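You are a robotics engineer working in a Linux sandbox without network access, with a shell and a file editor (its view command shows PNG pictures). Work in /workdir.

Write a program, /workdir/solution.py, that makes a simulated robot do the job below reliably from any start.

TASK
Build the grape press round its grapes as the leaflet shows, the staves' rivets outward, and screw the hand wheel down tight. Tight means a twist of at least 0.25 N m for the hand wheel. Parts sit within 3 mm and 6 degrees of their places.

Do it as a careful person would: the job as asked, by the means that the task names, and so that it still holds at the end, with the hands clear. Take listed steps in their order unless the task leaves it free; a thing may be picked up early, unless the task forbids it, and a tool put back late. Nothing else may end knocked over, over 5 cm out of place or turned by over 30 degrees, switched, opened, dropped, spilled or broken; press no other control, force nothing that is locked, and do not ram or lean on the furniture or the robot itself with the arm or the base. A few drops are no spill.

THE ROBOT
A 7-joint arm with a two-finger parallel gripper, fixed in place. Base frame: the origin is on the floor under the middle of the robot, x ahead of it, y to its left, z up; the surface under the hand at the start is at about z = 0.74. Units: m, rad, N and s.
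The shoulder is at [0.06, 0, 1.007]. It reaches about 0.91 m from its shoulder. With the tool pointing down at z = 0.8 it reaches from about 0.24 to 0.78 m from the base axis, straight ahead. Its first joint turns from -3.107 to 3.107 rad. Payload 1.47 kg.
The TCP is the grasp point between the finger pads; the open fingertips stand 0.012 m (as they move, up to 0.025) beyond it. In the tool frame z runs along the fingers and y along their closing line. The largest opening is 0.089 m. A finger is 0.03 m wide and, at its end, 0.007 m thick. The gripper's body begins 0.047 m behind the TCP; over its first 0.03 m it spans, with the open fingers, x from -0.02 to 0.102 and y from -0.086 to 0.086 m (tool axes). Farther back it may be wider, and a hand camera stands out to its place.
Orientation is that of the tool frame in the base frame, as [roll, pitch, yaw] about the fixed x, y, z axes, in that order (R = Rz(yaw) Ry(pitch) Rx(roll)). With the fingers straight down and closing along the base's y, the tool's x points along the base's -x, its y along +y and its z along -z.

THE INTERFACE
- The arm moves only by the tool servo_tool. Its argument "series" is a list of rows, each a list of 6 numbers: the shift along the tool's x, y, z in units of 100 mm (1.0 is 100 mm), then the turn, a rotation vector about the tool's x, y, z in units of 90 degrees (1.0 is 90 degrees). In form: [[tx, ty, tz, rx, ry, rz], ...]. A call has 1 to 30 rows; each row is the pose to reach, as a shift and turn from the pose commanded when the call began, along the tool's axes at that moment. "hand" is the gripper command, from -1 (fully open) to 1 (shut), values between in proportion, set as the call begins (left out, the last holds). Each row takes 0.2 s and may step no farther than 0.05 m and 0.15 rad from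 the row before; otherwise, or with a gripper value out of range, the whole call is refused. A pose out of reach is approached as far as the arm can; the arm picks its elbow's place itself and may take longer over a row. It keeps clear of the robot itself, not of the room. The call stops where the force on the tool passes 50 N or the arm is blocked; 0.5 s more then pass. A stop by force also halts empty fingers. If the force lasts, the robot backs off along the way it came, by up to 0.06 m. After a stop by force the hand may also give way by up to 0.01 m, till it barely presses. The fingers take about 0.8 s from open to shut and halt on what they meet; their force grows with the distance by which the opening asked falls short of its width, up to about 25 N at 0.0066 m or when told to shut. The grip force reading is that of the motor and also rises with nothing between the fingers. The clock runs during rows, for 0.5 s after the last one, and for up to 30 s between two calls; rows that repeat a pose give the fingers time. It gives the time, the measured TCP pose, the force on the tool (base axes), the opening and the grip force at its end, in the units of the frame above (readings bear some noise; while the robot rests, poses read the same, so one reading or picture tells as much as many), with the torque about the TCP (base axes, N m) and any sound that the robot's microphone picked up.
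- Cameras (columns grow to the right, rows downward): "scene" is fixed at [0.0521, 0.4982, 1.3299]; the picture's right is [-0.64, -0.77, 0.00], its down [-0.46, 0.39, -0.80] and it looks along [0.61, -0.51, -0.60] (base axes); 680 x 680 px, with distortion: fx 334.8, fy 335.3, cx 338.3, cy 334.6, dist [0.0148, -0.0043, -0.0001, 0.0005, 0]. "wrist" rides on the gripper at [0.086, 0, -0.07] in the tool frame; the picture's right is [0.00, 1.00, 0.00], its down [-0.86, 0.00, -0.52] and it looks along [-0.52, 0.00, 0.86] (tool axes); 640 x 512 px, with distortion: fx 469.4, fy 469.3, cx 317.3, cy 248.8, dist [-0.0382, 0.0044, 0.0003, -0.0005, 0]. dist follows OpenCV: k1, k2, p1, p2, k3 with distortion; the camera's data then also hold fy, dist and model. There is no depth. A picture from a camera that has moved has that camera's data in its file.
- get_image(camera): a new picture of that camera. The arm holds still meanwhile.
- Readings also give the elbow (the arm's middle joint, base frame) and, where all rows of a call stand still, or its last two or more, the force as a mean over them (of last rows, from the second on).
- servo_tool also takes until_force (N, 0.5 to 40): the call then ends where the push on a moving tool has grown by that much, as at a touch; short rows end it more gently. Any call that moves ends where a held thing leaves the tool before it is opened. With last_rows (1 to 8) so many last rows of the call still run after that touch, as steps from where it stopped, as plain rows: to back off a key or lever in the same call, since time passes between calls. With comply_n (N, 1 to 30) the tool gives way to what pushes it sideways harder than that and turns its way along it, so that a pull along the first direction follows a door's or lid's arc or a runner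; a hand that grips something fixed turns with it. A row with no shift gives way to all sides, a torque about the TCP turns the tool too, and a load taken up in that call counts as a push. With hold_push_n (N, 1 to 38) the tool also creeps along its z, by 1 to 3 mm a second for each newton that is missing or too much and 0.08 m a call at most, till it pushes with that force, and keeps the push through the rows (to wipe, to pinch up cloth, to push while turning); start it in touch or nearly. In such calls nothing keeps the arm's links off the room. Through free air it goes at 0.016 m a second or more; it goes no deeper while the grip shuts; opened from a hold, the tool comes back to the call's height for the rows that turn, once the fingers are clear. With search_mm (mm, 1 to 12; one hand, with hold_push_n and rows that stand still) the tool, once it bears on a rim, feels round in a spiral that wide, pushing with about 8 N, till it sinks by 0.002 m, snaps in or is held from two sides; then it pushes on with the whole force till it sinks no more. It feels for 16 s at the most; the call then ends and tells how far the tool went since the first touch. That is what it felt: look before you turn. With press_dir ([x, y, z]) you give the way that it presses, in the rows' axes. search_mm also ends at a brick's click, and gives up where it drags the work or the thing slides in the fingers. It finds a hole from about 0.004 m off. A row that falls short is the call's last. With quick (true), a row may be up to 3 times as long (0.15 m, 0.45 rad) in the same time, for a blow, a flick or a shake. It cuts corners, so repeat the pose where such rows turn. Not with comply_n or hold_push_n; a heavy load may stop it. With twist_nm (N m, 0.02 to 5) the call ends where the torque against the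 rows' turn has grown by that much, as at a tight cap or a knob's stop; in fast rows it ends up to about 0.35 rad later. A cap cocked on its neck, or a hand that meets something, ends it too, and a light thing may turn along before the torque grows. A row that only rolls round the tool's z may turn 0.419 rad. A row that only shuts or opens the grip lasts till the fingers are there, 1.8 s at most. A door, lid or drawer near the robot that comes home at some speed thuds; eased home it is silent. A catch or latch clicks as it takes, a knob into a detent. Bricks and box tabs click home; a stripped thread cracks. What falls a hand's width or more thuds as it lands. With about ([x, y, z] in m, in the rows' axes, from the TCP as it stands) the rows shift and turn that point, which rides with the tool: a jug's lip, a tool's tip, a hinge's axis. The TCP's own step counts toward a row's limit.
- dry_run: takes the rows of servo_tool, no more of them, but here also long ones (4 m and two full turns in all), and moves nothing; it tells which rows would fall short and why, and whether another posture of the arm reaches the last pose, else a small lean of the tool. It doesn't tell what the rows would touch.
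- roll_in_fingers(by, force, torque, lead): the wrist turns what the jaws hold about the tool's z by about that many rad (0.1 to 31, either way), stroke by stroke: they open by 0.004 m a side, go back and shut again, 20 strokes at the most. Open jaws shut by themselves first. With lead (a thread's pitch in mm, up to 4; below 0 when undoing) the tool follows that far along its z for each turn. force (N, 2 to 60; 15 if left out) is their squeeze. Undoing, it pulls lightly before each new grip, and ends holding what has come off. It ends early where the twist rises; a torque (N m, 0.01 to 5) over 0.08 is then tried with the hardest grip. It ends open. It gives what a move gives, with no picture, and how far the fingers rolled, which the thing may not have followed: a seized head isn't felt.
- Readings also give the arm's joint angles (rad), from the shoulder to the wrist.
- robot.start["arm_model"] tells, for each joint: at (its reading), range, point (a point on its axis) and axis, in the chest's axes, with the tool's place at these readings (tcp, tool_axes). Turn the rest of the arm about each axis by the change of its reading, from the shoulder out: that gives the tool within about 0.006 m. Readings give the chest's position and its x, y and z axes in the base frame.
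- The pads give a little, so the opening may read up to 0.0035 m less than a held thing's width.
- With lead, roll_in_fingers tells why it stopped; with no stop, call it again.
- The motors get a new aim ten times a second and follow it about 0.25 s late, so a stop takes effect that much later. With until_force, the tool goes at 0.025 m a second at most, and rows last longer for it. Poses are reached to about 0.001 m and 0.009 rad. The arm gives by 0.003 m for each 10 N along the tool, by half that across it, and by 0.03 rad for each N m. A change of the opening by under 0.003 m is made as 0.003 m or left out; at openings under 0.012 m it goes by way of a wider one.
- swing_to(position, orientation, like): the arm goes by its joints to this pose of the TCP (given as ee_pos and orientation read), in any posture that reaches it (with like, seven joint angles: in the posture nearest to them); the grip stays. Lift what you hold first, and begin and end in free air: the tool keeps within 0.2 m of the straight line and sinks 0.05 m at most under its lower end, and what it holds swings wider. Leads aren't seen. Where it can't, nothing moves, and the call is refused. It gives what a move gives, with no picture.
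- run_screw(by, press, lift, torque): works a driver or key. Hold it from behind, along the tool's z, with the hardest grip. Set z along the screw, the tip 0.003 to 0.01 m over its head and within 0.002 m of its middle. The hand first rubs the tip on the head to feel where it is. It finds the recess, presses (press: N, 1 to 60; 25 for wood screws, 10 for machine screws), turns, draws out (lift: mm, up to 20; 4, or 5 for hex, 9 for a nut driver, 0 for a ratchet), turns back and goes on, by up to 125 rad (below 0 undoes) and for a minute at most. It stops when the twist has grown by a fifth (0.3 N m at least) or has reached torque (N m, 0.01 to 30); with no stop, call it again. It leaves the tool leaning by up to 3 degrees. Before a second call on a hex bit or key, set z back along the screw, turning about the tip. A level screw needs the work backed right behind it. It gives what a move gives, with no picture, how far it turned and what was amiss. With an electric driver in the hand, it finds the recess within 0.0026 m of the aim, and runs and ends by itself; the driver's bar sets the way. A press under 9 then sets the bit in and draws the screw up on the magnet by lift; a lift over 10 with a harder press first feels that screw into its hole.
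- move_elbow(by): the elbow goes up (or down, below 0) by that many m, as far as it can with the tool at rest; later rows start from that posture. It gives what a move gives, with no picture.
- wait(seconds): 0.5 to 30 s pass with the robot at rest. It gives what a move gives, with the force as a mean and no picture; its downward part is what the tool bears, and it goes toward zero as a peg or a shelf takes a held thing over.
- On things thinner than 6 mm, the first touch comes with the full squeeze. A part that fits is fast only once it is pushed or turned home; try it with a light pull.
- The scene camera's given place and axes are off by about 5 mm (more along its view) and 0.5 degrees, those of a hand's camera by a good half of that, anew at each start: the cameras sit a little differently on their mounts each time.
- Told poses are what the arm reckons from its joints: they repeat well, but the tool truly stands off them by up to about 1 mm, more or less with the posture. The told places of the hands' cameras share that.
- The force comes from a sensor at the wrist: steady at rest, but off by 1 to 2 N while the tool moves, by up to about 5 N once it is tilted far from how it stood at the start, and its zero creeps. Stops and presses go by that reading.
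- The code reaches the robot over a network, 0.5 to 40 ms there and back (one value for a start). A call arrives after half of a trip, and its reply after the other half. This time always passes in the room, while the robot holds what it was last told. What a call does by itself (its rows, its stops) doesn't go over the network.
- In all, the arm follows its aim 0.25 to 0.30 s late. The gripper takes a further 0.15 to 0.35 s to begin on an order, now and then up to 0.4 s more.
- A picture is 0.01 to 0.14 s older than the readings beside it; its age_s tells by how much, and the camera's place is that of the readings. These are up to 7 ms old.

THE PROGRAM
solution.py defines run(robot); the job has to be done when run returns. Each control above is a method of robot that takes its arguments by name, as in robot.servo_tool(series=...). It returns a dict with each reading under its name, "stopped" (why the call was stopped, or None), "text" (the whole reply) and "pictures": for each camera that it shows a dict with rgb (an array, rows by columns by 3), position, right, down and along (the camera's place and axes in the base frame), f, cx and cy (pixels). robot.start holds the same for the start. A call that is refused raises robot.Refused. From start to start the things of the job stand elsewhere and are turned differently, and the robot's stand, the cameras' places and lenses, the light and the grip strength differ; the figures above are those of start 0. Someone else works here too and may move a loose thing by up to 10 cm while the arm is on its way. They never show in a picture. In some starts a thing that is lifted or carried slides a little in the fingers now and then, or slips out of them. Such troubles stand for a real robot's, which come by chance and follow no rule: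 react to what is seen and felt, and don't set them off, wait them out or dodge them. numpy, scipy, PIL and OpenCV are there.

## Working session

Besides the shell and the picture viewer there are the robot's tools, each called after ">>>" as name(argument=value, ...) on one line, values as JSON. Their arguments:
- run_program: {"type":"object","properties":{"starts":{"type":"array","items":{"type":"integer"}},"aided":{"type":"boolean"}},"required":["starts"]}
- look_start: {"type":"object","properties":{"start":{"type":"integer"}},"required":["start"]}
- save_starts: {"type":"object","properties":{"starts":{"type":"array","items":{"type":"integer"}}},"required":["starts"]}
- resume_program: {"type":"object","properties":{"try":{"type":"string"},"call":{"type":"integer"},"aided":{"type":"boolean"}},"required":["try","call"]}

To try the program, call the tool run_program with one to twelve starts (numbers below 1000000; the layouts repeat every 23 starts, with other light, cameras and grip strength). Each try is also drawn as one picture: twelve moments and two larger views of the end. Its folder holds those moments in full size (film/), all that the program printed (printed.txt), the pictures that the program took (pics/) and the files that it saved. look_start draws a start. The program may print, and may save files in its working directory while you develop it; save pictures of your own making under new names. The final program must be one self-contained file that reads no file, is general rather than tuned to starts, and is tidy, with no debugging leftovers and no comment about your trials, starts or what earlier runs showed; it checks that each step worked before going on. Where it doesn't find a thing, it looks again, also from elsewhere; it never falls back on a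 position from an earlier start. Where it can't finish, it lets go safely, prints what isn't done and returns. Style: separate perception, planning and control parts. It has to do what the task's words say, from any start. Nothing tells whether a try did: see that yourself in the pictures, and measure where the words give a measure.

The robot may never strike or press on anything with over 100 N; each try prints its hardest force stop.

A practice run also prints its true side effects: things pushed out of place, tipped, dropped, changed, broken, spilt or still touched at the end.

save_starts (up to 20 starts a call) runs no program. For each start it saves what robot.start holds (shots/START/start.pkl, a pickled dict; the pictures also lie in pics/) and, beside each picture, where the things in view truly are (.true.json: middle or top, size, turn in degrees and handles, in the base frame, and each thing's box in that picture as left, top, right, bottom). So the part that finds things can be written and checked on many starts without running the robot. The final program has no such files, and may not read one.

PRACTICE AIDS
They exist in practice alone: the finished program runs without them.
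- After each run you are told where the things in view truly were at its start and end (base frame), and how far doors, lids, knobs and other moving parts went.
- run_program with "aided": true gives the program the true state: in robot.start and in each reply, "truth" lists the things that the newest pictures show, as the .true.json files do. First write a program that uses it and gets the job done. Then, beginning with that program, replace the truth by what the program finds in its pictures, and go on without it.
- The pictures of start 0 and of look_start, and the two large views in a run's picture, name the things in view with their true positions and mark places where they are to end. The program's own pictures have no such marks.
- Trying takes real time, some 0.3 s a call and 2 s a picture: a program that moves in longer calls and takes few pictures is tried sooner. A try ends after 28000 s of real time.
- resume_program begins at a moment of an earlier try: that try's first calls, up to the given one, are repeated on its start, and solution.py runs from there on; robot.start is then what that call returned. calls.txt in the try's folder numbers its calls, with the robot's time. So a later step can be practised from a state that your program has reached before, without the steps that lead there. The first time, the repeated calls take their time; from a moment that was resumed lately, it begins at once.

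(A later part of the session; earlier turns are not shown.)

```bash
cd /workdir && sed -n 331,601p src/c_perception.py; cat src/d_kinematics.py
```

```text
        weights = np.concatenate([match.weights for match in matches])
        miss = misses(x)
        slopes = np.column_stack([(misses(x + step) - miss) / 0.01
                                  for step in np.diag(spreads) * 0.01])
        start, scaled = x / spreads, x / spreads
        for _ in range(6):
            rest = miss + slopes @ (scaled - start)
            trust = 0.25 * weights / (1 + (rest / max(0.7, reach / 4)) ** 2)
            scaled = scaled - np.linalg.solve(slopes.T * trust @ slopes + np.eye(len(x)),
                                              slopes.T @ (trust * rest) + scaled)
        x = scaled * spreads
    right = (weights > 0) & (np.abs(misses(x)) < 1.2)
    return x, float(right.sum() / (sum(match.due.sum() for match in matches) + 5))


def refine(views, thing, others, spread=(5 * MM, 5 * MM, 0, 0, 0, 0.1), reaches=(8, 5, 3, 2)):
    """The thing's pose by its edges, and how well they fit."""
    def model(x):
        return nudged(thing.pose, thing.middle, x), Pose()

    x, fit = fit_edges(views, thing.kind, others, model, np.array(spread) + 1e-9, reaches)
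    return model(x)[0], fit


def seat_pose(views, thing, others):
    """The pose of a part that lies flat, at or a little beside where it ought to, and the fit."""
    def fitted(x, y, yaw):
        start = Thing(thing.kind, nudged(thing.pose, thing.middle, (x, y, 0, 0, 0, yaw)))
        return refine(views, start, others, (3 * MM, 3 * MM, 0, 0, 0, 0.05), (14, 10, 6, 4, 2, 2))

    pose, fit = fitted(0, 0, 0)
    if fit > 0.65:
        return pose, fit
    shifts = (0, -8 * MM, 8 * MM)
    rival = max((fitted(*start) for start in product(shifts, shifts, (0, -0.3, 0.3))),
                key=lambda find: find[1])
    return rival if rival[1] > fit + 0.12 else (pose, fit)


def socket_fit(views, stave, others):
    """How well the edges of a stave fit that stands on its socket's floor and may lean a little."""
    def model(x):
        return nudged(stave.pose, stave.pose(UP * 10 * MM), x), Pose()

    spreads = np.array([0.7 * MM, 0.7 * MM, 0.3 * MM, 0.02, 0.02, 0.02])
    return fit_edges(views, STAVE, others, model, spreads, (8, 5, 3, 2))[1]


class Silhouette:
    """Weighs poses of a thing near a spot: by the area (m2) of its outline that shows a colour
    which no known thing explains, less the area that shows another colour."""

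    def __init__(self, views, known, kind, spot):
        self.views, self.shape, self.votes = views, kind.shape, []
        self.depths = [view.depths(known) for view in views]
        for view in views:
            colour, distance = kind.colours[0], np.linalg.norm(spot - view.camera.p)
            lit = within(view.tones[2], (-1.15, 9), 0.4)
            votes = view.unexplained(colour, known) - (1 - view.share(colour)) * lit
            self.votes.append(votes * view.uncovered([]) * (distance / view.lens[0, 0]) ** 2 / len(views))

    def score(self, pose):
        total, bodies = 0.0, [pose(solid.corners) for solid in self.shape.solids]
        for view, votes, depths in zip(self.views, self.votes, self.depths):
            own = np.full_like(depths, np.inf)
            distances = [np.linalg.norm(corners.mean(axis=0) - view.camera.p) for corners in bodies]
            for k in np.argsort(distances)[::-1]:
                fill_hull(own, view.project(bodies[k]), distances[k])
            mask = cv2.compare(own, depths, cv2.CMP_LT)
            total += cv2.mean(votes, mask)[0] * cv2.countNonZero(mask)
        return total

    def best(self, finds, favours):
        """Of some poses and their edges' fits, the best by both measures and by its favour."""
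        scores = np.array([self.score(pose) for pose, _ in finds])
        area, ample = max(scores.max(), (10 * MM) ** 2), (22 * MM) ** 2
        merits = (np.array([fit for _, fit in finds]) + 2 * scores / area) * min(area / ample, 1)
        return finds[np.argmax(merits + favours)]


def hold_seen(view, grip, others):
    """The tool in the frame of the thing that it holds.

    The thing may have slid down between the pads or swung about their closing line, and a
    stave may face the other way."""
    kind, expected = grip.thing.kind, grip.hold.inverse()
    pads, down = UP * (fingertip(grip.width) - 10 * MM), -UP @ view.tool.R
    outline = Silhouette([view], others, kind, view.tool(pads))

    def slid(slide, swing):
        return nudged(expected, pads, np.r_[down * slide, 0, swing, 0])

    def best_swing(slide):
        return max(np.arange(-grip.play, grip.play, 0.025), key=lambda swing: outline.score(
            view.tool * slid(slide, swing)) - abs(swing) * (5 * MM) ** 2)

    def fitted(start, slack=1):
        spreads = np.array([0.6 * MM, 0.4 * MM, 0.5 * MM * slack, 0.01, 0.012 * slack, 0.012])
        x, fit = fit_edges([view], kind, [], lambda x: (view.tool * nudged(start, pads, x), Pose()),
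                           spreads, (10, 6, 4, 3, 2))
        return view.tool * nudged(start, pads, x), fit

    finds = [fitted(expected)] + [fitted(slid(slide, swing), 3) for slide in np.arange(-6, 20, 2) * MM
                                  for swing in (0, best_swing(slide))]
    if kind is STAVE:
        finds.append(fitted(nudged(expected, pads, np.r_[0, 0, 0, expected.R[:, 2] * np.pi])))
    return outline.best(finds, 0.15 * (np.arange(len(finds)) == 0))[0].inverse() * view.tool


def colour_seen(views, thing, others, overall=min):
    """How much of the thing shows its colour, over the views in which it isn't hidden."""
    points, shares = thing.pose(thing.shape.core), []
    for view in views:
        shown = points[view.shows(points, others)]
        if len(shown) > len(points) / 10:
            shares.append(view.sample(view.share(thing.kind.colours[0]), shown).mean())
    return float(overall(shares or [1.0]))


def calibrate(views, press, others):
    """The press's pose and the camera's true seat, from views all round the press."""
    def model(x):
        return press.pose * Pose.flat(x[0], x[1], 0, x[2]), Pose.twist(x[3:])

    spreads = np.array([10 * MM, 10 * MM, 0.1] + [3 * MM] * 3 + [0.01] * 3)
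    x, fit = fit_edges(views, press.kind, others, model, spreads, (14, 10, 7, 5, 3, 2, 2))
    return *model(x), fit


# ======================================================================================
# Perception: small marks that tell which way round a thing stands
# ======================================================================================

def spout_and_feet_seen(views, pose):
    """How red it is where a press at this pose has its spout and its feet."""
    foot = level(rectangle(104, 114, -8, 8), 5)
    marks = [foot @ turn(UP * k * 2 * np.pi / 3) for k in range(3)]
    marks.append(np.array([(-120, 0, 30), (-124, 0, 30), (-128, 0, 30)]))
    cover, total = [Thing(PRESS, pose.raised(-6 * MM))], 0.0
    for mark in marks:
        points = pose(mark * MM)
        reds = np.concatenate([view.sample(view.share("red"), points)[view.shows(points, cover)]
                               for view in views])
        total += reds.sum() / (len(reds) + 1)
    return total


def rivets_seen(views, staves, others):
    """Over 0 where the staves' rivets show as grey spots, under 0 where they ought to but don't."""
    total = weight = 0.0
    for view in views:
        for stave in staves:
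            points = stave.pose(np.array([(7, 0, 69), (7, -8, 69), (7, 8, 69)]) * MM)
            facing = unit(view.camera.p - points[0]) @ stave.pose.R[:, 0]
            if facing > 0.2 and view.shows(points, others + staves).all():
                rivet, *wood = view.sample(view.tones[1], points)
                total += facing * (min(wood) - rivet - 0.04)
                weight += facing
    return total / (weight + 0.2)


# ======================================================================================
# Perception: finding a thing that lies anyhow
# ======================================================================================

class Carving:
    """A box of cells over the table; a cell counts where all views show a colour that no known
    thing explains, and counts against where a view sees through it."""

    HEIGHT = 0.21

    def __init__(self, views, known, table, kind, centre, reach, cell):
        self.views, self.known, self.kind, self.cell = views, known, kind, cell
        self.low = np.array([centre[0] - reach, centre[1] - reach, TABLE - cell / 2])
        size = (np.array([2 * reach, 2 * reach, self.HEIGHT]) / cell).astype(int)
        self.points = self.low + np.indices(size).reshape(3, -1).T * cell
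        votes, sight = np.sum([self.votes(view, kind.colours[0]) for view in views], axis=0)
        seen = (sight > 0) & (table.inland(self.points) > 0)
        self.field = np.where(seen, votes / (sight + 1.5), -0.3).reshape(size)
        if kind is HOOP:                      # its wall is hardly thicker than a cell
            self.field = ndimage.grey_dilation(self.field, size=3)
        self.field[:, :, 0] = -2

    def votes(self, view, colour):
        votes = view.unexplained(colour, self.known) - 2 * (1 - view.share(colour))
        depths = view.depths(self.known) * view.uncovered([])
        pixels = view.project(self.points).round().astype(int).clip(0, view.size - 1).T[::-1]
        shown = view.frames(self.points) & (np.linalg.norm(self.points - view.camera.p, axis=1)
                                            < depths[tuple(pixels)] + 2 * MM)
        return np.array([votes[tuple(pixels)] * shown, shown])

    def bright_spots(self):
        """The spots with most of the colour, the brightest first."""
        blurred = ndimage.gaussian_filter(self.field.clip(0), 10 * MM / self.cell).ravel()
        for _ in range(3):
            spot = self.points[blurred.argmax()]
            if blurred.max() > 0.01:
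                yield spot
            blurred[np.linalg.norm(self.points - spot, axis=1) < 90 * MM] = 0

    def scores(self, middles, axes):
        core = self.kind.shape.core[:120] - self.kind.shape.middle
        cells = (middles[:, None] + core @ axes.transpose(0, 2, 1) - self.low) / self.cell
        values = ndimage.map_coordinates(self.field, cells.reshape(-1, 3).T, order=1, cval=-2)
        return values.reshape(len(middles), -1).mean(axis=1) - (middles[:, 2] - TABLE) / 2

    def rough_poses(self, count=20000, kept=40, trials=30):
        """Poses that fill the counting cells, best first, by random search."""
        shape, random = self.kind.shape, np.random.default_rng(0)
        chances = self.field.clip(0).ravel() ** 2 + 1e-12
        seeds = random.choice(self.points, count, p=chances / chances.sum())
        faces = Rotation.create_group("O")[random.integers(24, size=count)]
        axes = (turn(random.normal(size=(count, 3)) * random.choice([0.05, 0.5], (count, 1)))
                @ turn(np.outer(random.uniform(0, 2 * np.pi, count), UP)) @ faces.as_matrix())
        middles = seeds - np.einsum("nij,nj->ni", axes, random.choice(shape.core - shape.middle, count))
        best = np.argsort(-self.scores(middles, axes))[:kept]
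        middles, axes = middles[best], axes[best]
        for stride in np.geomspace(12 * MM, 1 * MM, 30):
            steps = random.normal(size=(kept, trials, 6)) * stride * (random.random((kept, trials, 6)) < 0.5)
            steps[:, 0] = 0
            middles = (middles[:, None] + steps[..., :3]).reshape(-1, 3)
            axes = turn(steps[..., 3:].reshape(-1, 3) * 1.5 / shape.radius) @ axes.repeat(trials, axis=0)
            scores = self.scores(middles, axes).reshape(kept, trials)
            best = np.arange(kept) * trials + scores.argmax(axis=1)
            middles, axes = middles[best], axes[best]
        return [Pose(middles[k] - axes[k] @ shape.middle, axes[k])
                for k in np.argsort(-scores.max(axis=1))]

    def starting_poses(self):
        """The rough poses every way round; the best of them also as they would lie flat."""
        kind, starts = self.kind, []
        poses = self.rough_poses()
        quarter = np.eye(3)[kind.shape.half_size.argmax()] * np.pi / 2
        flat = [kind.settled(kind.rolled(poses[0], quarter * k)) for k in (0, 1)]
        for pose, turning in product(flat + poses, (0 * X, np.pi * X, np.pi * Y, np.pi * UP)):
            start = kind.right_side_up(kind.rolled(pose, turning))
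            if not any(near(start, other, 6 * MM, 0.25) for other in starts):
                starts.append(start)
        return starts[:36]

    def could_rest(self, pose):
        """Whether a thing at that pose is over the table, and touches it or a known thing."""
        points = pose(self.kind.shape.surface(4 * MM))
        gaps = [thing.shape.distance(thing.pose.inverse()(points)).min() for thing in self.known
                if np.linalg.norm(thing.middle - points[0]) < thing.shape.radius + 0.2]
        height = points[:, 2].min() - TABLE
        return height > -5 * MM and min(height, *gaps, 1) < 6 * MM

    def best_pose(self):
        """The pose that fits the pictures best, or None if even that fits poorly."""
        kind, views, known = self.kind, self.views, self.known

        def fitted(start):
            spread = (4 * MM, 4 * MM, 4 * MM, 0.15, 0.15, 0.15)
            return refine(views, Thing(kind, start), known, spread, (12, 8, 5, 3, 2, 2))

        finds = [find for find in map(fitted, self.starting_poses()) if self.could_rest(find[0])]
        if not finds:
            return None
        spot = max(finds, key=lambda find: find[1])[0](kind.shape.middle)
        outline = Silhouette(views, known, kind, spot)
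        pose, fit = outline.best(finds, [0.25 * (pose.R[2, 2] > -0.8) for pose, _ in finds])
        if fit < 0.25 or outline.score(pose) < (10 * MM) ** 2:
            return None
        if kind is STAVE:
            other, _ = fitted(kind.rolled(pose, np.pi * UP))
            rivets = [rivets_seen(views, [Thing(kind, way)], known) for way in (pose, other)]
            pose = other if rivets[1] > rivets[0] + 0.02 else pose
        if near(kind.settled(pose), pose, 4 * MM, 0.06):
            pose, _ = refine(views, Thing(kind, kind.settled(pose)), known, reaches=(3, 2, 2))
        return pose


# ======================================================================================
# Planning: the arm's reach
# ======================================================================================

SHOULDER = np.array([0.06, 0.0, 0.0])
CAMERA_MOUNT = Pose((0.0863, 0.0, -0.0706),
                    np.column_stack([(0, 1, 0), (-0.856, 0, -0.517), (-0.517, 0, 0.856)]))


def tool_axes(bearing, pitch=0.0):
    """Fingers down, the camera on the side of bearing; pitch swings the fingers that way."""
    down = np.column_stack([heading(bearing), heading(bearing - np.pi / 2), -UP])
    return down @ turn((0, pitch, 0))


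def azimuth(point):
    return float(np.arctan2(point[1] - SHOULDER[1], point[0] - SHOULDER[0]))


def to_polar(pose):
    """A tool pose as azimuth, radius, height, two leans and the wrist's roll."""
    angle = azimuth(pose.p)
    axes = turn(-UP * angle) @ pose.R
    lean = unit(np.cross(-UP, axes[:, 2])) * np.arccos(np.clip(-axes[2, 2], -1, 1))
    roll = Pose(R=turn(-lean) @ axes).yaw
    return np.array([angle, np.hypot(*(pose.p - SHOULDER)[:2]), pose.p[2], *lean[:2], roll])


def from_polar(polar):
    angle, radius, height, lean_x, lean_y, roll = polar
    return Pose(SHOULDER + heading(angle) * radius + UP * height,
                turn(UP * angle) @ turn((lean_x, lean_y, 0)) @ tool_axes(roll))


def shares(rows, eased):
    """How much of a way is done after each row; eased, it starts and ends gently."""
    count = int(np.ceil(max(rows * (1.5 if eased else 1), 1)))
    done = np.arange(1, count + 1) / count
    return done * done * (3 - 2 * done) if eased else done


def straight(start, goal, step, eased=False):
    """Poses along a straight line, without the first."""
    rows = max(np.linalg.norm(goal.p - start.p) / step,
               np.linalg.norm(turn_vector(goal.R @ start.R.T)) / 0.13)
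    return [between(start, goal, share) for share in shares(rows, eased)]


def arc(start, goal, step, eased=False):
    """Poses round the robot's axis, so that the wrist never rolls through its stop."""
    first, last = to_polar(start), to_polar(goal)
    change = last - first
    length = np.linalg.norm(change[:3] * (max(first[1], last[1]), 1, 1))
    swing = abs(change[0] + change[5]) + np.linalg.norm(change[3:5]) * (1 + abs(change[0]))
    return [from_polar(first + change * s)
            for s in shares(max(length / step, swing / 0.135), eased)]


def lean_of(tool):
    return float(np.arccos(np.clip(-tool.R[2, 2], -1, 1)))


def roll_of(tool):
    return abs(to_polar(tool)[5])


class Kinematics:
    """The arm's joints, with the elbow kept up."""

    MOVING = [0, 1, 3, 4, 5, 6]
    SPARE_REACH = 4 * MM
    LARGEST_ROLL = 2.65
    LINK_RADIUS = 65 * MM

    def __init__(self, start):
        model = start["arm_model"]
        chest = Pose(start["chest position"], np.array(start["chest axes"]).T)
        self.zero = np.array(model["at"])
        self.points = chest(model["point"])
        self.axes = unit(np.array(model["axis"]) @ chest.R.T)
        self.tool = chest * Pose(model["tcp"], np.array(model["tool_axes"]).T)
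        self.low, self.high = (np.array(model["range"]) + (0.1, -0.1)).T

    def forward(self, joints):
        """The tool's pose, and a point on each joint's axis with that axis."""
        link, points, axes = Pose(), [], []
        turns = turn(self.axes * (joints - self.zero)[:, None])
        for point, axis, rotation in zip(self.points, self.axes, turns):
            points.append(link(point))
            axes.append(link.R @ axis)
            link = link * Pose(point - rotation @ point, rotation)
        return link * self.tool, np.array(points), np.array(axes)

    def links(self, joints):
        """Middles of balls that fill the wrist and the forearm."""
        tool, points, axes = self.forward(joints)
        wrist = tool([(0, 0, -0.17), (0, 0, -0.21), (0, 0, -0.25)])
        return np.vstack([wrist, points[5] - np.outer(np.arange(0, 0.3, 0.04), axes[4])])

    def solve(self, pose):
        """Joint angles that reach the pose with a little to spare, or None."""
        polar = to_polar(pose)
        if abs(polar[5]) > self.LARGEST_ROLL:
            return None
        goal = pose.shifted(heading(polar[0]) * self.SPARE_REACH)
        joints = np.array([polar[0], 0.3, 0.0, 1.5, 0.0, 1.0, -polar[5]])
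        weights = np.array([1, 1, 1, 0.3, 0.3, 0.3])
        for _ in range(25):
            tool, points, axes = self.forward(joints)
            error = np.r_[goal.p - tool.p, turn_vector(goal.R @ tool.R.T)] * weights
            if np.linalg.norm(error) < 0.5 * MM:
                return joints
            jacobian = (np.hstack([np.cross(axes, tool.p - points), axes])[self.MOVING] * weights).T
            change = jacobian.T @ np.linalg.solve(jacobian @ jacobian.T + 1e-4 * np.eye(6), error)
            joints[self.MOVING] += change * min(1.0, 0.4 / np.abs(change).max())
            joints = np.clip(joints, self.low, self.high)
        return None
```

```bash
cd /workdir && sed -n 1,290p src/e_planning.py
```

```text
# ======================================================================================
# Planning: grips, places and paths
# ======================================================================================

class Room:
    """What is known to stand on the table."""

    def __init__(self):
        self.things = []
        self.press = None
        self.held = None              # the thing in the fingers, which is in nobody's way
        self.table = None

    def add(self, kind, pose, **details):
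        self.things.append(Thing(kind, pose, **details))
        return self.things[-1]

    def forget(self, *lost):
        self.things = [thing for thing in self.things if thing not in lost]
        for thing in lost:
            thing.rack = thing.place = None

    def without(self, *left_out):
        return [thing for thing in self.things if thing not in (self.held, *left_out)]

    def of_kind(self, *kinds):
        return [thing for thing in self.things if thing.kind in kinds]

    def loose(self, kind):
        return [thing for thing in self.of_kind(kind) if not thing.place]

    def open_places(self, step):
        return [place for place in step.places if all(t.place is not place for t in self.things)]

    def open_steps(self):
        return [step for step in STEPS if self.open_places(step)]

    def goals(self, step):
        """The open places of a step, each with every pose in which a part fills it."""
        return [(place, self.press.pose * place * Pose.flat(0, 0, 0, fold * 2 * np.pi / step.kind.folds))
                for place in self.open_places(step) for fold in range(step.kind.folds)]

    def built_on(self, thing):
        """The parts in place that come after the thing in the leaflet."""
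        kinds = [step.kind for step in STEPS]
        return [other for other in self.of_kind(*kinds[kinds.index(thing.kind) + 1:]) if other.place]

    def note_place(self, thing):
        """Notes the place that the thing fills, if any.

        It may be a little farther off once it has been set there before, or is built on."""
        step, thing.place = next(step for step in STEPS if step.kind is thing.kind), None
        tries = 3 if self.built_on(thing) else thing.tries
        slack = max(step.slack, min(1.55 + 0.45 * tries, 3.2) * MM)
        for place, goal in self.goals(step):
            turning = turn_vector(thing.pose.R @ goal.R.T) * (1, 1, not step.spins)
            if (np.linalg.norm(thing.middle - goal(thing.shape.middle)) < slack
                    and np.linalg.norm(turning) < 0.075):
                thing.place = place

    def loosen_above(self, thing):
        """What was built in after the thing has to be seen to again."""
        for other in self.built_on(thing):
            other.place = None

    def staves_in(self, rack):
        return [thing for thing in self.things if thing.rack is rack]

    def set_pose(self, thing, pose):
        """Notes where a thing is seen, and with it the staves that it holds."""
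        if np.linalg.norm(pose(thing.shape.middle) - thing.middle) > 15 * MM:
            thing.failed_holds.clear()
        thing.pose = pose
        for stave in self.staves_in(thing):
            stave.pose = pose * stave.slot

    @staticmethod
    def on_table(thing):
        return bounds(thing.shape, thing.pose)[0][2] < TABLE + 3 * MM

    def stands_free(self, thing):
        """Whether the thing stands flat on the table, where it may be pushed about."""
        return thing.kind not in (PRESS, LEAFLET, STAVE) and thing.pose.tilt < 0.05 and self.on_table(thing)

    def clearance(self, points, limit, ignored=()):
        """How far the points are from the nearest thing, up to limit."""
        things = self.without(*ignored)
        if not things:
            return limit
        boxes = np.array([bounds(thing.shape, thing.pose) for thing in things]) + [[-limit], [limit]]
        rows = np.ascontiguousarray(points.T)
        met = np.all((boxes[:, 0] < rows.max(axis=1)) & (boxes[:, 1] > rows.min(axis=1)), axis=1)
        for k in np.flatnonzero(met):
            near = points[np.all((rows > boxes[k, 0, :, None]) & (rows < boxes[k, 1, :, None]), axis=0)]
            if len(near):
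                limit = min(limit, things[k].shape.distance(things[k].pose.inverse()(near)).min())
        return limit


@dataclass(eq=False)
class Grip:
    """A way to take a thing."""
    thing: Thing
    width: float
    hold: Pose                # the tool in the thing's frame
    tool: Pose = None         # the tool as it takes the thing
    opening: float = 0.0      # of the fingers as they come down
    margin: float = 0.0       # room that they keep from other things
    cost: float = 0.0
    slant: tuple = (0, 0, 0)      # level shift from which the fingers come in over their last stretch
    escape: tuple = (0, 0, 0)     # level shift that frees the thing before it is lifted

    STRETCH = 25 * MM

    def way_in(self, pose):
        """A pose straight over the grip, moved onto the line along which the fingers come in."""
        return pose.shifted(np.multiply(self.slant, min((pose.p[2] - self.tool.p[2]) / self.STRETCH, 1)))

    @property
    def entry(self):
        return self.tool.shifted(self.slant)

    @property
    def release(self):
        return max(self.width + 4.5 * MM, 15 * MM)

    @property
    def play(self):
        """How far the thing may swing between the pads: widely, if it is taken off its middle."""
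        lever = self.tool.R @ (self.hold.inverse()(self.thing.shape.middle) - UP * 14 * MM)
        return 0.9 if abs(np.cross(lever, UP) @ self.tool.R[:, 1]) > 15 * MM else 0.15

    def load(self):
        """Points on the thing, in the tool frame."""
        return self.hold.inverse()(self.thing.shape.surface(4 * MM))

    def bulk(self):
        """Points on the thing and on the gripper that holds it, in the tool frame."""
        return np.vstack([self.load(), gripper_points(round(self.width / MM))])


@dataclass(eq=False)
class Move:
    """A grip and where it takes the thing: to a place in the press, or aside onto the table."""
    grip: Grip
    goal: Pose
    place: Pose = None
    tipped: bool = False
    drop: float = 0.0
    slides: bool = False      # whether the thing slides there instead of being lifted

    def followed(self):
        """The same move if its thing is seen only a little off from where it was planned, or None."""
        tool = self.grip.thing.pose * self.grip.hold
        if self.slides or not near(tool, self.grip.tool, 4 * MM, 0.05):
            return None
        return replace(self, grip=replace(self.grip, tool=tool))

    @property
    def tool(self):
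        """The tool as it lets go: the thing is then `drop` too high where it is held.

        A tipped thing's far foot is set a little short, since it slides on as the thing drops."""
        if not self.tipped:
            return (self.goal * self.grip.hold).raised(self.drop)
        held_at, half_size = self.grip.hold.p[0], self.grip.thing.shape.half_size
        far_end = np.array([-np.copysign(half_size[0], held_at), 0, 1.5 * half_size[2]])
        tip = (0, 0, 0, 0, self.drop / (far_end[0] - held_at), 0)
        return self.goal * nudged(self.grip.hold, far_end, tip)


def leaning_hold(pitch, width):
    """The tool in a pinch's frame, leaning about the closing line, its lowest part at the origin."""
    axes = tool_axes(0, pitch)
    tip = np.array([np.clip(14 * pitch, -8, 8), 0, 15 * abs(np.sin(pitch))]) * MM
    return Pose(tip - axes[:, 2] * fingertip(width), axes)


def pushed(thing, point, shift):
    """The thing's pose after a finger has pushed it at that point; it turns as it slides."""
    pose, spread = thing.pose, (0.75 * thing.shape.radius) ** 2
    for step in [shift / 8] * 8:
        lever = (point - pose(thing.shape.middle)) * (1, 1, 0)
        angle = np.cross(lever, step)[2] / (spread + lever @ lever)
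        pose, point = nudged(pose, point, np.r_[step, 0, 0, angle]), point + step
    return pose


class Planner:
    PITCHES = (0, 0.12, -0.12, 0.24, -0.24, 0.38, -0.38, 0.52, 0.66, 0.8, 0.92, 1.04, 1.14)
    RAKE_LEANS = [*product((0.38, 0.52, 0.8, 1.04), [0]), *product((0.38, 0.52), [np.pi]),
                  *product((0.3, 0.55), (np.pi / 2, -np.pi / 2))]       # lean, turn about the fingers
    STEEPEST = 1.2            # lean of the tool
    AMPLE = 4 * MM            # room round the gripper
    LIFT = 40 * MM
    PATH_MARGIN = 10 * MM
    CARRY_MARGIN = 26 * MM    # a thing that is carried may slide in the fingers

    def __init__(self, kinematics, room):
        self.kinematics, self.room = kinematics, room

    def reaches(self, tool):
        """Whether the arm gets there with its wrist and forearm clear."""
        joints, radius = self.kinematics.solve(tool), self.kinematics.LINK_RADIUS
        if joints is None:
            return False
        balls = self.kinematics.links(joints)
        return balls[:, 2].min() > TABLE + radius and self.room.clearance(balls, radius) >= radius

    def clear(self, points, tools, margin, ignored=()):
        """Whether points that ride with the tool keep off the things at all these poses."""
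        return all(self.room.clearance(tool(points), margin, ignored) >= margin for tool in tools)

    def gripper_fits(self, tool, grip, opening, margin, detour=lambda pose: pose):
        """Whether the gripper can come down to the pose and work its fingers there."""
        shut, wide = (gripper_points(round(width / MM)) for width in (grip.width, opening))
        column = [detour(tool.raised(height * MM)) for height in (0, 7, 15, 25, 45, 70, 100)]
        return (tool(shut)[:, 2].min() > TABLE + 0.5 * MM
                and self.clear(shut, column[:1], margin, [grip.thing])
                and self.clear(wide, column, margin, [grip.thing]))

    # ---- taking a thing

    def grips(self, thing, use, margin):
        """All ways to take the thing as it lies, whether they can be done or not."""
        found = []
        for pinch in thing.kind.pinches:
            frame = thing.pose * pinch.pose
            if frame.R[2, 2] < -0.1 or abs(frame.R[2, 1]) > 0.87 or use not in pinch.uses:
                continue
            for side, pitch, skew in product((0, np.pi), self.PITCHES, pinch.skews):
                hold = pinch.pose * Pose.flat(0, 0, 0, side) * leaning_hold(pitch, pinch.width)
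                tool = nudged(thing.pose, frame.p, (0, 0, 0, 0, 0, skew)) * hold
                span = (pinch.width + 30 * MM * abs(np.sin(skew))) / np.cos(skew)
                opening = np.clip(span + 4.5 * margin, 16 * MM, FULL_OPENING)
                cost = pinch.cost + 2 * lean_of(tool) - 2 * min(tool.R[2, 0], 0) + 3 * abs(skew)
                cost += roll_of(tool) ** 2 / 8 + 1 - frame.R[2, 2]
                cost += 2 * sum(near(hold, failed, 15 * MM, 0.6) for failed in thing.failed_holds)
                if span + 4 * MM < opening and lean_of(tool) < self.STEEPEST:
                    found.append(Grip(thing, pinch.width, hold, tool, opening, margin, cost))
        return sorted(found, key=lambda grip: grip.cost)

    def can_enter(self, grip):
        """Whether the open fingers get round the thing; finds the slant at which they do."""
        thing, tool, wide = grip.thing, grip.tool, gripper_points(round(grip.opening / MM))
        steepest = UP - tool.R[:, 1] * tool.R[2, 1]
        for way in (steepest, -tool.R[:, 2]):
            grip.slant = way / way[2] * (1, 1, 0) * grip.STRETCH
            passing = [grip.way_in(tool.raised(height * MM))(wide) for height in (10, 25, 50)]
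            if (self.gripper_fits(tool, grip, grip.opening, grip.margin, grip.way_in)
                    and thing.shape.distance(thing.pose.inverse()(np.vstack(passing))).min() > 0):
                return self.reaches(grip.entry.raised(self.LIFT))
        return False

    @lru_cache(maxsize=3000)
    def can_take(self, grip):
        """Whether the grip can be done; finds the shift that frees a thing under an overhang."""
        thing, fingers = grip.thing, gripper_points(round(grip.width / MM))
        if not (thing.shape.distance(grip.hold(fingers)).min() > -2.2 * MM
                and self.can_enter(grip) and self.reaches(grip.tool)):
            return False
        if thing.rack:
            return True
        low, carried = grip.tool.raised(2 * MM), grip.bulk()
        leeway = self.room.clearance(low(carried), 3.5 * MM, [thing]) - 0.5 * MM
        shifts = [np.zeros(3)] + [heading(k * np.pi / 6) * length * MM
                                  for length in (12, 24, 40, 60) for k in range(12)]
        for shift in shifts:
            slide = [low.shifted(shift * s) for s in (0.25, 0.5, 0.75)]
            rise = [low.shifted(shift).raised(height * MM) for height in range(0, 60, 8)]
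            if (self.clear(carried, rise, leeway, [thing])
                    and self.clear(carried, slide, min(leeway, 0.0), [thing]) and self.reaches(rise[3])):
                grip.escape = shift
                return True
        return False

    # ---- setting it down

    def can_set(self, move, largest_drop=0.0, margin=2 * MM):
        """Whether the move can end as planned; finds the least drop that lets the fingers open."""
        for move.drop in np.arange(0, largest_drop + 0.5 * MM, MM):
            if self.gripper_fits(move.tool, move.grip, move.grip.release, margin):
                return self.reaches(move.tool) and self.reaches(move.tool.raised(2 * self.LIFT))
        return False

    def moves_into(self, grips, step):
        """All moves of these grips to the places in the press that no stray part blocks."""
        strays = [thing for thing in self.room.without(*{grip.thing for grip in grips})
```

```bash
cd /workdir && sed -n 291,564p src/e_planning.py; cat src/f_control.py
```

```text
                  if not (thing.place or thing is self.room.press)]
        found = []
        for place, goal in self.room.goals(step):
            column = np.vstack([goal.raised(height * MM)(step.kind.shape.core) for height in (0, 30)])
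            if self.room.clearance(column, 0.0, self.room.without(*strays)) >= 0:
                found += [Move(grip, goal, place, step.tipped) for grip in grips
                          if lean_of(goal * grip.hold) <= step.lean]
        return sorted(found, key=lambda move: move.grip.cost + 2 * lean_of(move.tool)
                      + roll_of(move.tool) ** 2 / 8)

    def direct_move(self, thing, step, margin):
        for move in self.moves_into(self.grips(thing, "build", margin), step):
            if self.can_take(move.grip) and self.can_set(move, step.drop):
                return move
        return None

    def free_spots(self, thing, up):
        """Free places on the table; the roomy ones, far from its edges and near by come first."""
        corners, found = thing.kind.resting(up)(thing.shape.corners), []
        size = np.linalg.norm(corners[:, :2], axis=1).max()
        for angle, radius in product(np.arange(-1.1, 1.1, 0.05), np.arange(0.36, 0.66, 0.03)):
            spot = SHOULDER + heading(angle) * radius + UP * TABLE
            column = spot + np.outer([4, 14, 30, 45, 100], UP) * MM
            room = self.room.clearance(column, size + 60 * MM, [thing]) - size
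            inland = min(self.room.table.inland(spot)[0] - size, 0.14)
            if room > 5 * MM and inland > 15 * MM:
                found.append((np.linalg.norm(spot - thing.middle) / 8 - room - inland / 2, spot))
        spots = []
        for _, spot in sorted(found, key=lambda pair: pair[0]):
            if all(np.linalg.norm(spot - other) > 45 * MM for other in spots):
                spots.append(spot)
        return spots[:12]

    def moves_aside(self, grip, up, spots):
        """Moves that set the gripped thing down on the table with that axis upward."""
        rest = grip.thing.kind.resting(up)
        if lean_of(rest * grip.hold) > self.STEEPEST:
            return
        for spot in spots:
            moves = [Move(grip, Pose.flat(*spot, yaw) * rest) for yaw in np.arange(12) * np.pi / 6]
            yield from islice((move for move in sorted(moves, key=lambda move: roll_of(move.tool))
                               if self.clear(grip.load(), [move.tool], 5 * MM, [grip.thing])
                               and self.can_set(move, margin=5 * MM)), 4)

    def staging_move(self, thing, up, margin, onward):
        """A move to a spot on the table from where onward() finds a further move."""
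        spots, rest, was = self.free_spots(thing, up), thing.kind.resting(up), (thing.pose, thing.rack)
        grips = sorted((grip for grip in self.grips(thing, "aside", margin)
                        if lean_of(rest * grip.hold) <= self.STEEPEST),
                       key=lambda grip: grip.cost + 3 * lean_of(rest * grip.hold) ** 2)
        for grip in islice(filter(self.can_take, grips), 4):
            for move in islice(self.moves_aside(grip, up, spots), 12):
                thing.pose, thing.rack = move.goal, None
                further = onward()
                thing.pose, thing.rack = was
                if further:
                    return move
        return None

    def righting_move(self, thing, step, margin):
        """A move that stands the thing where it can be taken from straight above and built in."""
        upright = replace(step, lean=min(step.lean, 0.25))
        return self.staging_move(thing, UP, margin, lambda: self.direct_move(thing, upright, self.AMPLE))

    def laying_move(self, thing, step, margin):
        """A move that lays the thing where it can be righted."""
        for up in sorted(thing.kind.ups, key=lambda up: -thing.pose.R[2] @ up)[:3]:
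            move = self.staging_move(thing, up, margin, lambda: self.righting_move(thing, step, self.AMPLE))
            if move:
                return move
        return None

    def shoving_move(self, thing, step):
        """A move that slides the thing home from a little beside its place."""
        goals = [(place, goal) for place, goal in self.room.goals(step)
                 if near(goal, thing.pose, 20 * MM, 0.3) and abs(goal.p[2] - thing.pose.p[2]) < 2.5 * MM]
        if not goals:
            return None
        for grip, (place, goal) in product(self.grips(thing, "shove", MM), goals):
            move = Move(grip, goal, place, slides=True)
            if (self.gripper_fits(grip.tool, grip, grip.opening, 0.3 * MM)
                    and self.can_set(move, margin=0.3 * MM)):
                return move
        place, goal = goals[0]
        ends = [thing.shape.middle + X * thing.shape.half_size[0] * share for share in (0.7, -0.7)]
        pushes = [(end, way * (way @ (goal(end) - thing.pose(end))))
                  for end in ends for way in thing.pose.R.T[:2]]
        end, shift = max(pushes, key=lambda push: np.linalg.norm(push[1]))
        moves = self.raking_moves(thing, thing.pose(end), [shift * (1, 1, 0)], MM)
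        return next((replace(move, place=place) for move in moves), None)

    def rakes(self, thing, point, way):
        """Poses in which the shut fingers lean over the thing's rear edge, to push that point on;
        each with the point that they touch."""
        fingers, skin = finger_shape(0), thing.pose(thing.shape.surface(3 * MM))
        levers = np.abs(np.cross(skin - thing.middle, way)[:, 2])
        behind = Pose.flat(*point[:2], skin[:, 2].max(), np.arctan2(-way[1], -way[0]))
        for skew, (lean, spin) in sorted(product(np.arange(-5, 7) * np.pi / 6, self.RAKE_LEANS),
                                         key=lambda style: abs(style[0]) + style[1][0] + abs(style[1][1]) / 10):
            axes = tool_axes(skew, lean) @ turn(UP * spin)
            corners = fingers.corners @ axes.T
            tip = corners[corners[:, 2] < corners[:, 2].min() + 0.1 * MM].mean(axis=0)
            if not self.reaches(behind * Pose(-tip, axes)):
                continue
            for depth, aside in product((8, 2.2) if abs(skew) < 0.1 else (8,), (0, 8, -8, 16, -16)):
                tool = behind * Pose(np.array([90, aside, -depth]) * MM - tip, axes)
                for _ in range(8):
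                    gaps = fingers.distance(tool.inverse()(skin))
                    tool = tool.shifted(way * gaps.min())
                if gaps.min() < 0.2 * MM:
                    yield tool, skin[np.argmin(gaps + levers / 30)]

    def raking_moves(self, thing, point, shifts, margin):
        """Moves in which the shut fingers push the thing at about that point, all the same way."""
        gripper, way = gripper_points(0), unit(shifts[0])
        for contact, touched in self.rakes(thing, point, way):
            start = Grip(thing, 0.0, Pose(), contact.shifted(-way * (margin + 1.5 * MM)))
            if not (self.gripper_fits(start.tool, start, 0.0, margin)
                    and thing.shape.distance((thing.pose.inverse() * start.tool)(gripper)).min() > 0):
                continue
            for shift in shifts:
                end, goal = contact.shifted(shift), pushed(thing, touched, shift)
                if (self.clear(gripper, straight(start.tool, end, 10 * MM), margin, [thing])
                        and all(map(self.reaches, [start.tool.raised(self.LIFT), start.tool, end]))):
                    yield Move(replace(start, hold=goal.inverse() * end), goal, slides=True)

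    def dragging_move(self, thing, goals):
        """A move that pinches the thing and drags it to the first of the goals that it can."""
        grips = list(islice((grip for grip in self.grips(thing, "drag", 1.5 * MM)
                             if self.can_enter(grip) and self.reaches(grip.tool)), 6))
        for goal, grip in product(goals, grips):
            move = Move(grip, goal, slides=True)
            way = straight(grip.tool, move.tool, 10 * MM)
            if self.clear(gripper_points(round(grip.width / MM)), way, MM, [thing]) and self.can_set(move):
                return move
        return None

    def can_slide(self, thing, goal):
        """Whether nothing is in the way as the thing slides to the goal, and it stays on the table."""
        way = [between(thing.pose, goal, share) for share in (0.3, 0.65, 1)]
        return (self.room.table.inland(goal(thing.shape.middle))[0] > 55 * MM
                and self.clear(thing.shape.core, way, -2 * MM, [thing]))

    def elbow_room(self, thing, pose):
        """How well the ends of a thing at that pose lie clear of other things, and within reach."""
        half = thing.shape.half_size
        rooms = []
        for end in pose(thing.shape.middle + np.outer([0.8, -0.8], half * (half == half.max()))):
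            from_tray = np.linalg.norm((end - self.room.press.pose.p)[:2]) - TRAY_RADIUS
            rooms.append(self.room.clearance(end + np.outer([0, 0.035, 0.1], UP), 0.12, [thing])
                         + 2 * min(from_tray, 40 * MM)
                         - 2 * max(abs(np.linalg.norm((end - SHOULDER)[:2]) - 0.5), 0.15))
        return np.sort(rooms) @ (0.5, 1)

    def freeing_move(self, thing):
        """A move that drags or pushes a low thing over the table, to gain it room."""
        def gain(goal):
            return self.elbow_room(thing, goal) - present if self.can_slide(thing, goal) else -1.0

        if bounds(thing.shape, thing.pose)[1][2] > TABLE + 40 * MM or not self.room.on_table(thing):
            return None
        present, half = self.elbow_room(thing, thing.pose), thing.shape.half_size
        square = unit(thing.pose.R[:, np.argmin(np.abs(thing.pose.R[2]))] * (1, 1, 0))
        shifts = [np.outer((70, 50, 35, 20, 10), turn(UP * k * np.pi / 6) @ square * MM) for k in range(12)]
        goals = sorted(map(thing.pose.shifted, np.vstack(shifts)), key=gain, reverse=True)
        drag = self.dragging_move(thing, list(takewhile(lambda goal: gain(goal) > 6 * MM, goals)))
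        if drag:
            return drag
        pushes = [(thing.middle, lengths) for lengths in shifts]
        if thing.kind in (STAVE, BLOCK):
            reach = thing.pose.R[:, half.argmax()] * half.max() * 0.8
            pushes = pushes[::3] + [(thing.middle + side * reach, lengths) for side in (1, -1)
                                    for lengths in shifts[::3] if abs(unit(lengths[0]) @ unit(reach)) < 0.5]
        moves = []
        for margin, least in ((3 * MM, 15 * MM), (1 * MM, 2 * MM)):
            for point, lengths in pushes:
                if any(gain(pushed(thing, point, shift)) > 2 * MM for shift in lengths):
                    moves += islice(self.raking_moves(thing, point, lengths, margin), 60)
            best = max(moves, key=lambda move: gain(move.goal), default=None)
            if best and gain(best.goal) > least:
                return best
        return None

    def next_move(self, thing, step):
        """The move that brings the thing most nearly to its place, or None."""
        plans = product((self.AMPLE, 1.5 * MM), (self.direct_move, self.righting_move, self.laying_move))
        return (self.shoving_move(thing, step)
                or next(filter(None, (plan(thing, step, margin) for margin, plan in plans)), None)
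                or self.freeing_move(thing))

    def parking_move(self, grip):
        """A move that sets the gripped thing down anywhere, turning it as little as can be."""
        kind = grip.thing.kind
        up = min((UP, *kind.ups), key=lambda up: lean_of(kind.resting(up) * grip.hold))
        return next(self.moves_aside(grip, up, self.free_spots(grip.thing, up)), None)

    def nudging_move(self, rack):
        """A move that drags an empty rack a little way from the press."""
        away = unit((rack.middle - self.room.press.middle) * (1, 1, 0)) * 35 * MM
        goals = [rack.pose.shifted(turn(UP * angle) @ away) for angle in (0, 0.5, -0.5, 1, -1)]
        return self.dragging_move(rack, [goal for goal in goals if self.clear(
            rack.shape.surface(4 * MM), [goal], 2 * MM, [rack])])

    def clearing_move(self, thing):
        """A move that takes the thing out of the way."""
        if thing.kind is RACK:
            return None if self.room.staves_in(thing) else self.nudging_move(thing)
        grips = islice(filter(self.can_take, self.grips(thing, "aside", 1.5 * MM)), 4)
        return next(filter(None, map(self.parking_move, grips)), None)

    def plan(self, step, preferred=None):
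        """A move for a part of the step (strays and near ones first), or for what is in its way."""
        def in_the_way(thing):
            return (thing.kind.pinches and not (thing.place or thing.rack or thing.made_way)
                    and (np.linalg.norm(thing.middle - self.room.press.middle) < 0.13
                         or any(np.linalg.norm(thing.middle - part.middle) < thing.shape.radius + 0.09
                                for part in parts)))

        parts = sorted(self.room.loose(step.kind), key=lambda part: (
            part is not preferred, part.stuck, part.rack is not None,
            np.linalg.norm((part.middle - SHOULDER)[:2])))
        for part in parts:
            move = self.next_move(part, step)
            part.stuck = move is None
            if move:
                return move
        others = sorted(filter(in_the_way, self.room.things),
                        key=lambda thing: (thing is not preferred, -thing.middle[2]))
        return next(filter(None, map(self.clearing_move, others)), None)

    # ---- getting there

    def lifted(self, tool, height):
        """The pose at that height, drawn in toward the robot as far as its reach needs."""
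        for inward in np.arange(0, 0.13, 0.015):
            pose = Pose((*tool.p[:2], height), tool.R).shifted(-heading(azimuth(tool.p)) * inward)
            if self.kinematics.solve(pose) is not None:
                return pose
        return None

    def route(self, start, goal, points, margin):
        """The two corners of the lowest clear path up, over and down, or None."""
        cramped = [2 * self.room.clearance(end(points), 2 * MM) - 3 * MM for end in (start, goal)]
        for height in np.arange(max(start.p[2], goal.p[2]), 1.25, 0.015):
            first = start if height - start.p[2] < MM else self.lifted(start, height)
            last = goal if height - goal.p[2] < MM else self.lifted(goal, height)
            if first is None or last is None:
                return None
            over = arc(first, last, 12 * MM)
            if (self.clear(points, over, margin)
                    and all(pose(points)[:, 2].min() > TABLE + 0.75 * margin for pose in over)
                    and self.clear(points, straight(start, first, 12 * MM), cramped[0])
                    and self.clear(points, straight(last, goal, 12 * MM), cramped[1])
                    and all(self.reaches(pose) for pose in over[2:-1:4])):
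                return first, last
        return None

    def hover(self, tool, points, least, margin=PATH_MARGIN):
        """The lowest pose, at least so far over this one, that is free all round and above."""
        for height in np.arange(least, 0.2, 5 * MM):
            column = [tool.raised(height + extra * MM) for extra in (0, 20, 40, 60)]
            if self.clear(points, column, margin):
                return self.lifted(tool, tool.p[2] + height)
        return None

    def viewpoint(self, target, distance, roll=0.0, pitch=0.5):
        """A pose that aims the camera at the target, as near to that roll and pitch as can be."""
        for share, extra in product((1, 0.6, 0.3, 0), (0, 0.2, -0.2, 0.4, -0.4)):
            tool = Pose(R=tool_axes(azimuth(target) + roll * share, pitch + extra))
            camera = tool * CAMERA_MOUNT
            tool = tool.shifted(target - camera((0, 0, distance)))
            if self.reaches(tool) and self.clear(gripper_points(89), [tool], 15 * MM):
                return tool
        return None


# ======================================================================================
# Control: the arm
# ======================================================================================

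class Setback(Exception):
    """A step didn't work; it may be tried again."""


class Impasse(Exception):
    """The job can't go on."""


@contextmanager
def noting_setbacks(subject):
    try:
        yield
    except Setback as setback:
        print(f"{subject}: {setback}")


class Arm:
    """Motions of the tool. `aim` is the commanded pose, kept in step with the readings."""

    def __init__(self, robot):
        self.robot = robot
        self.reading = robot.start
        self.aim = self.pose
        self.holding = False

    @property
    def pose(self):
        axes = Rotation.from_euler("xyz", self.reading["orientation"]).as_matrix()
        return Pose(self.reading["ee_pos"], axes)

    @property
    def opening(self):
        return self.reading["grip_width"]

    @property
    def twist(self):
        """The torque on the tool about the upright."""
        return self.reading["ft_torque"][2]

    @property
    def contorted(self):
        """Whether the elbow has drifted far to the side, or the wrist has flipped or is about to."""
        joints = self.reading["joint angles"]
        return abs(joints[2]) > 1.1 or abs(joints[4]) > 1.6 or joints[5] < 0.0

    def call(self, control, **arguments):
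        """Runs one control and returns why it stopped, or None."""
        try:
            self.reading = getattr(self.robot, control)(**arguments)
        except self.robot.Refused as refusal:
            raise Setback(f"{control} was refused: {refusal}") from None
        stop, self.aim = self.reading["stopped"], self.pose
        if self.holding and ("left the tool" in (stop or "") or self.opening < 2 * MM):
            self.holding = False
            raise Setback("the part left the fingers")
        return stop

    def follow(self, poses, opening=None, **options):
        """Runs through the poses and returns why it stopped early, or None."""
        if opening is not None:
            options["hand"] = float(np.clip(1 - 2 * opening / FULL_OPENING, -1, 1))
        poses = list(poses)
        while poses:
            origin, rows = self.aim.inverse(), []
            while poses and len(rows) < 30:
                step = origin * poses[0]
                swing = turn_vector(step.R)
                if rows and np.linalg.norm(swing) > 2.8:
                    break
                rows.append(np.r_[step.p * 10, swing / (np.pi / 2)].tolist())
                target = poses.pop(0)
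            stop = self.call("servo_tool", series=rows, **options)
            if not stop and np.linalg.norm(self.pose.p - target.p) > 8 * MM:
                stop = "the pose wasn't reached"
            if stop:
                return stop
            self.aim = between(target, self.pose, min(1.0, 0.25 + np.linalg.norm(rows[-1]) / 1.5))
        return None

    def travel(self, poses, opening=None):
        """Runs through free air and comes to rest."""
        stop = self.follow(poses + poses[-1:], opening)
        if stop:
            raise Setback(stop)

    @property
    def stride(self):
        return (28 if self.holding else 46) * MM

    def move(self, goal, opening=None):
        self.travel(straight(self.aim, goal, self.stride, self.holding), opening)

    def sweep(self, goal, opening=None):
        self.travel(arc(self.aim, goal, self.stride, self.holding), opening)

    def touch(self, goal, force, pace=4.5 * MM, detour=lambda pose: pose):
        """Moves until the force has grown that much; tells whether it did."""
        way = [detour(pose) for pose in straight(self.aim, goal, pace)]
        return self.follow(way, until_force=force) is not None

    def settle(self, goal):
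        """Takes out what is left of a small level error."""
        for _ in range(3):
            error = (goal.p - self.pose.p) * (1, 1, 0)
            if 0.5 * MM < np.linalg.norm(error) < 3 * MM:
                self.follow([self.aim.shifted(error)] * 2)

    def set_fingers(self, opening):
        self.holding = False
        self.follow([self.aim] * 3, opening)

    def swing(self, goal, joints):
        self.call("swing_to", position=goal.p.tolist(), like=joints.tolist(),
                  orientation=Rotation.from_matrix(goal.R).as_euler("xyz").tolist())

    def picture(self):
        return self.robot.get_image(camera="wrist")["pictures"]["wrist"]
```

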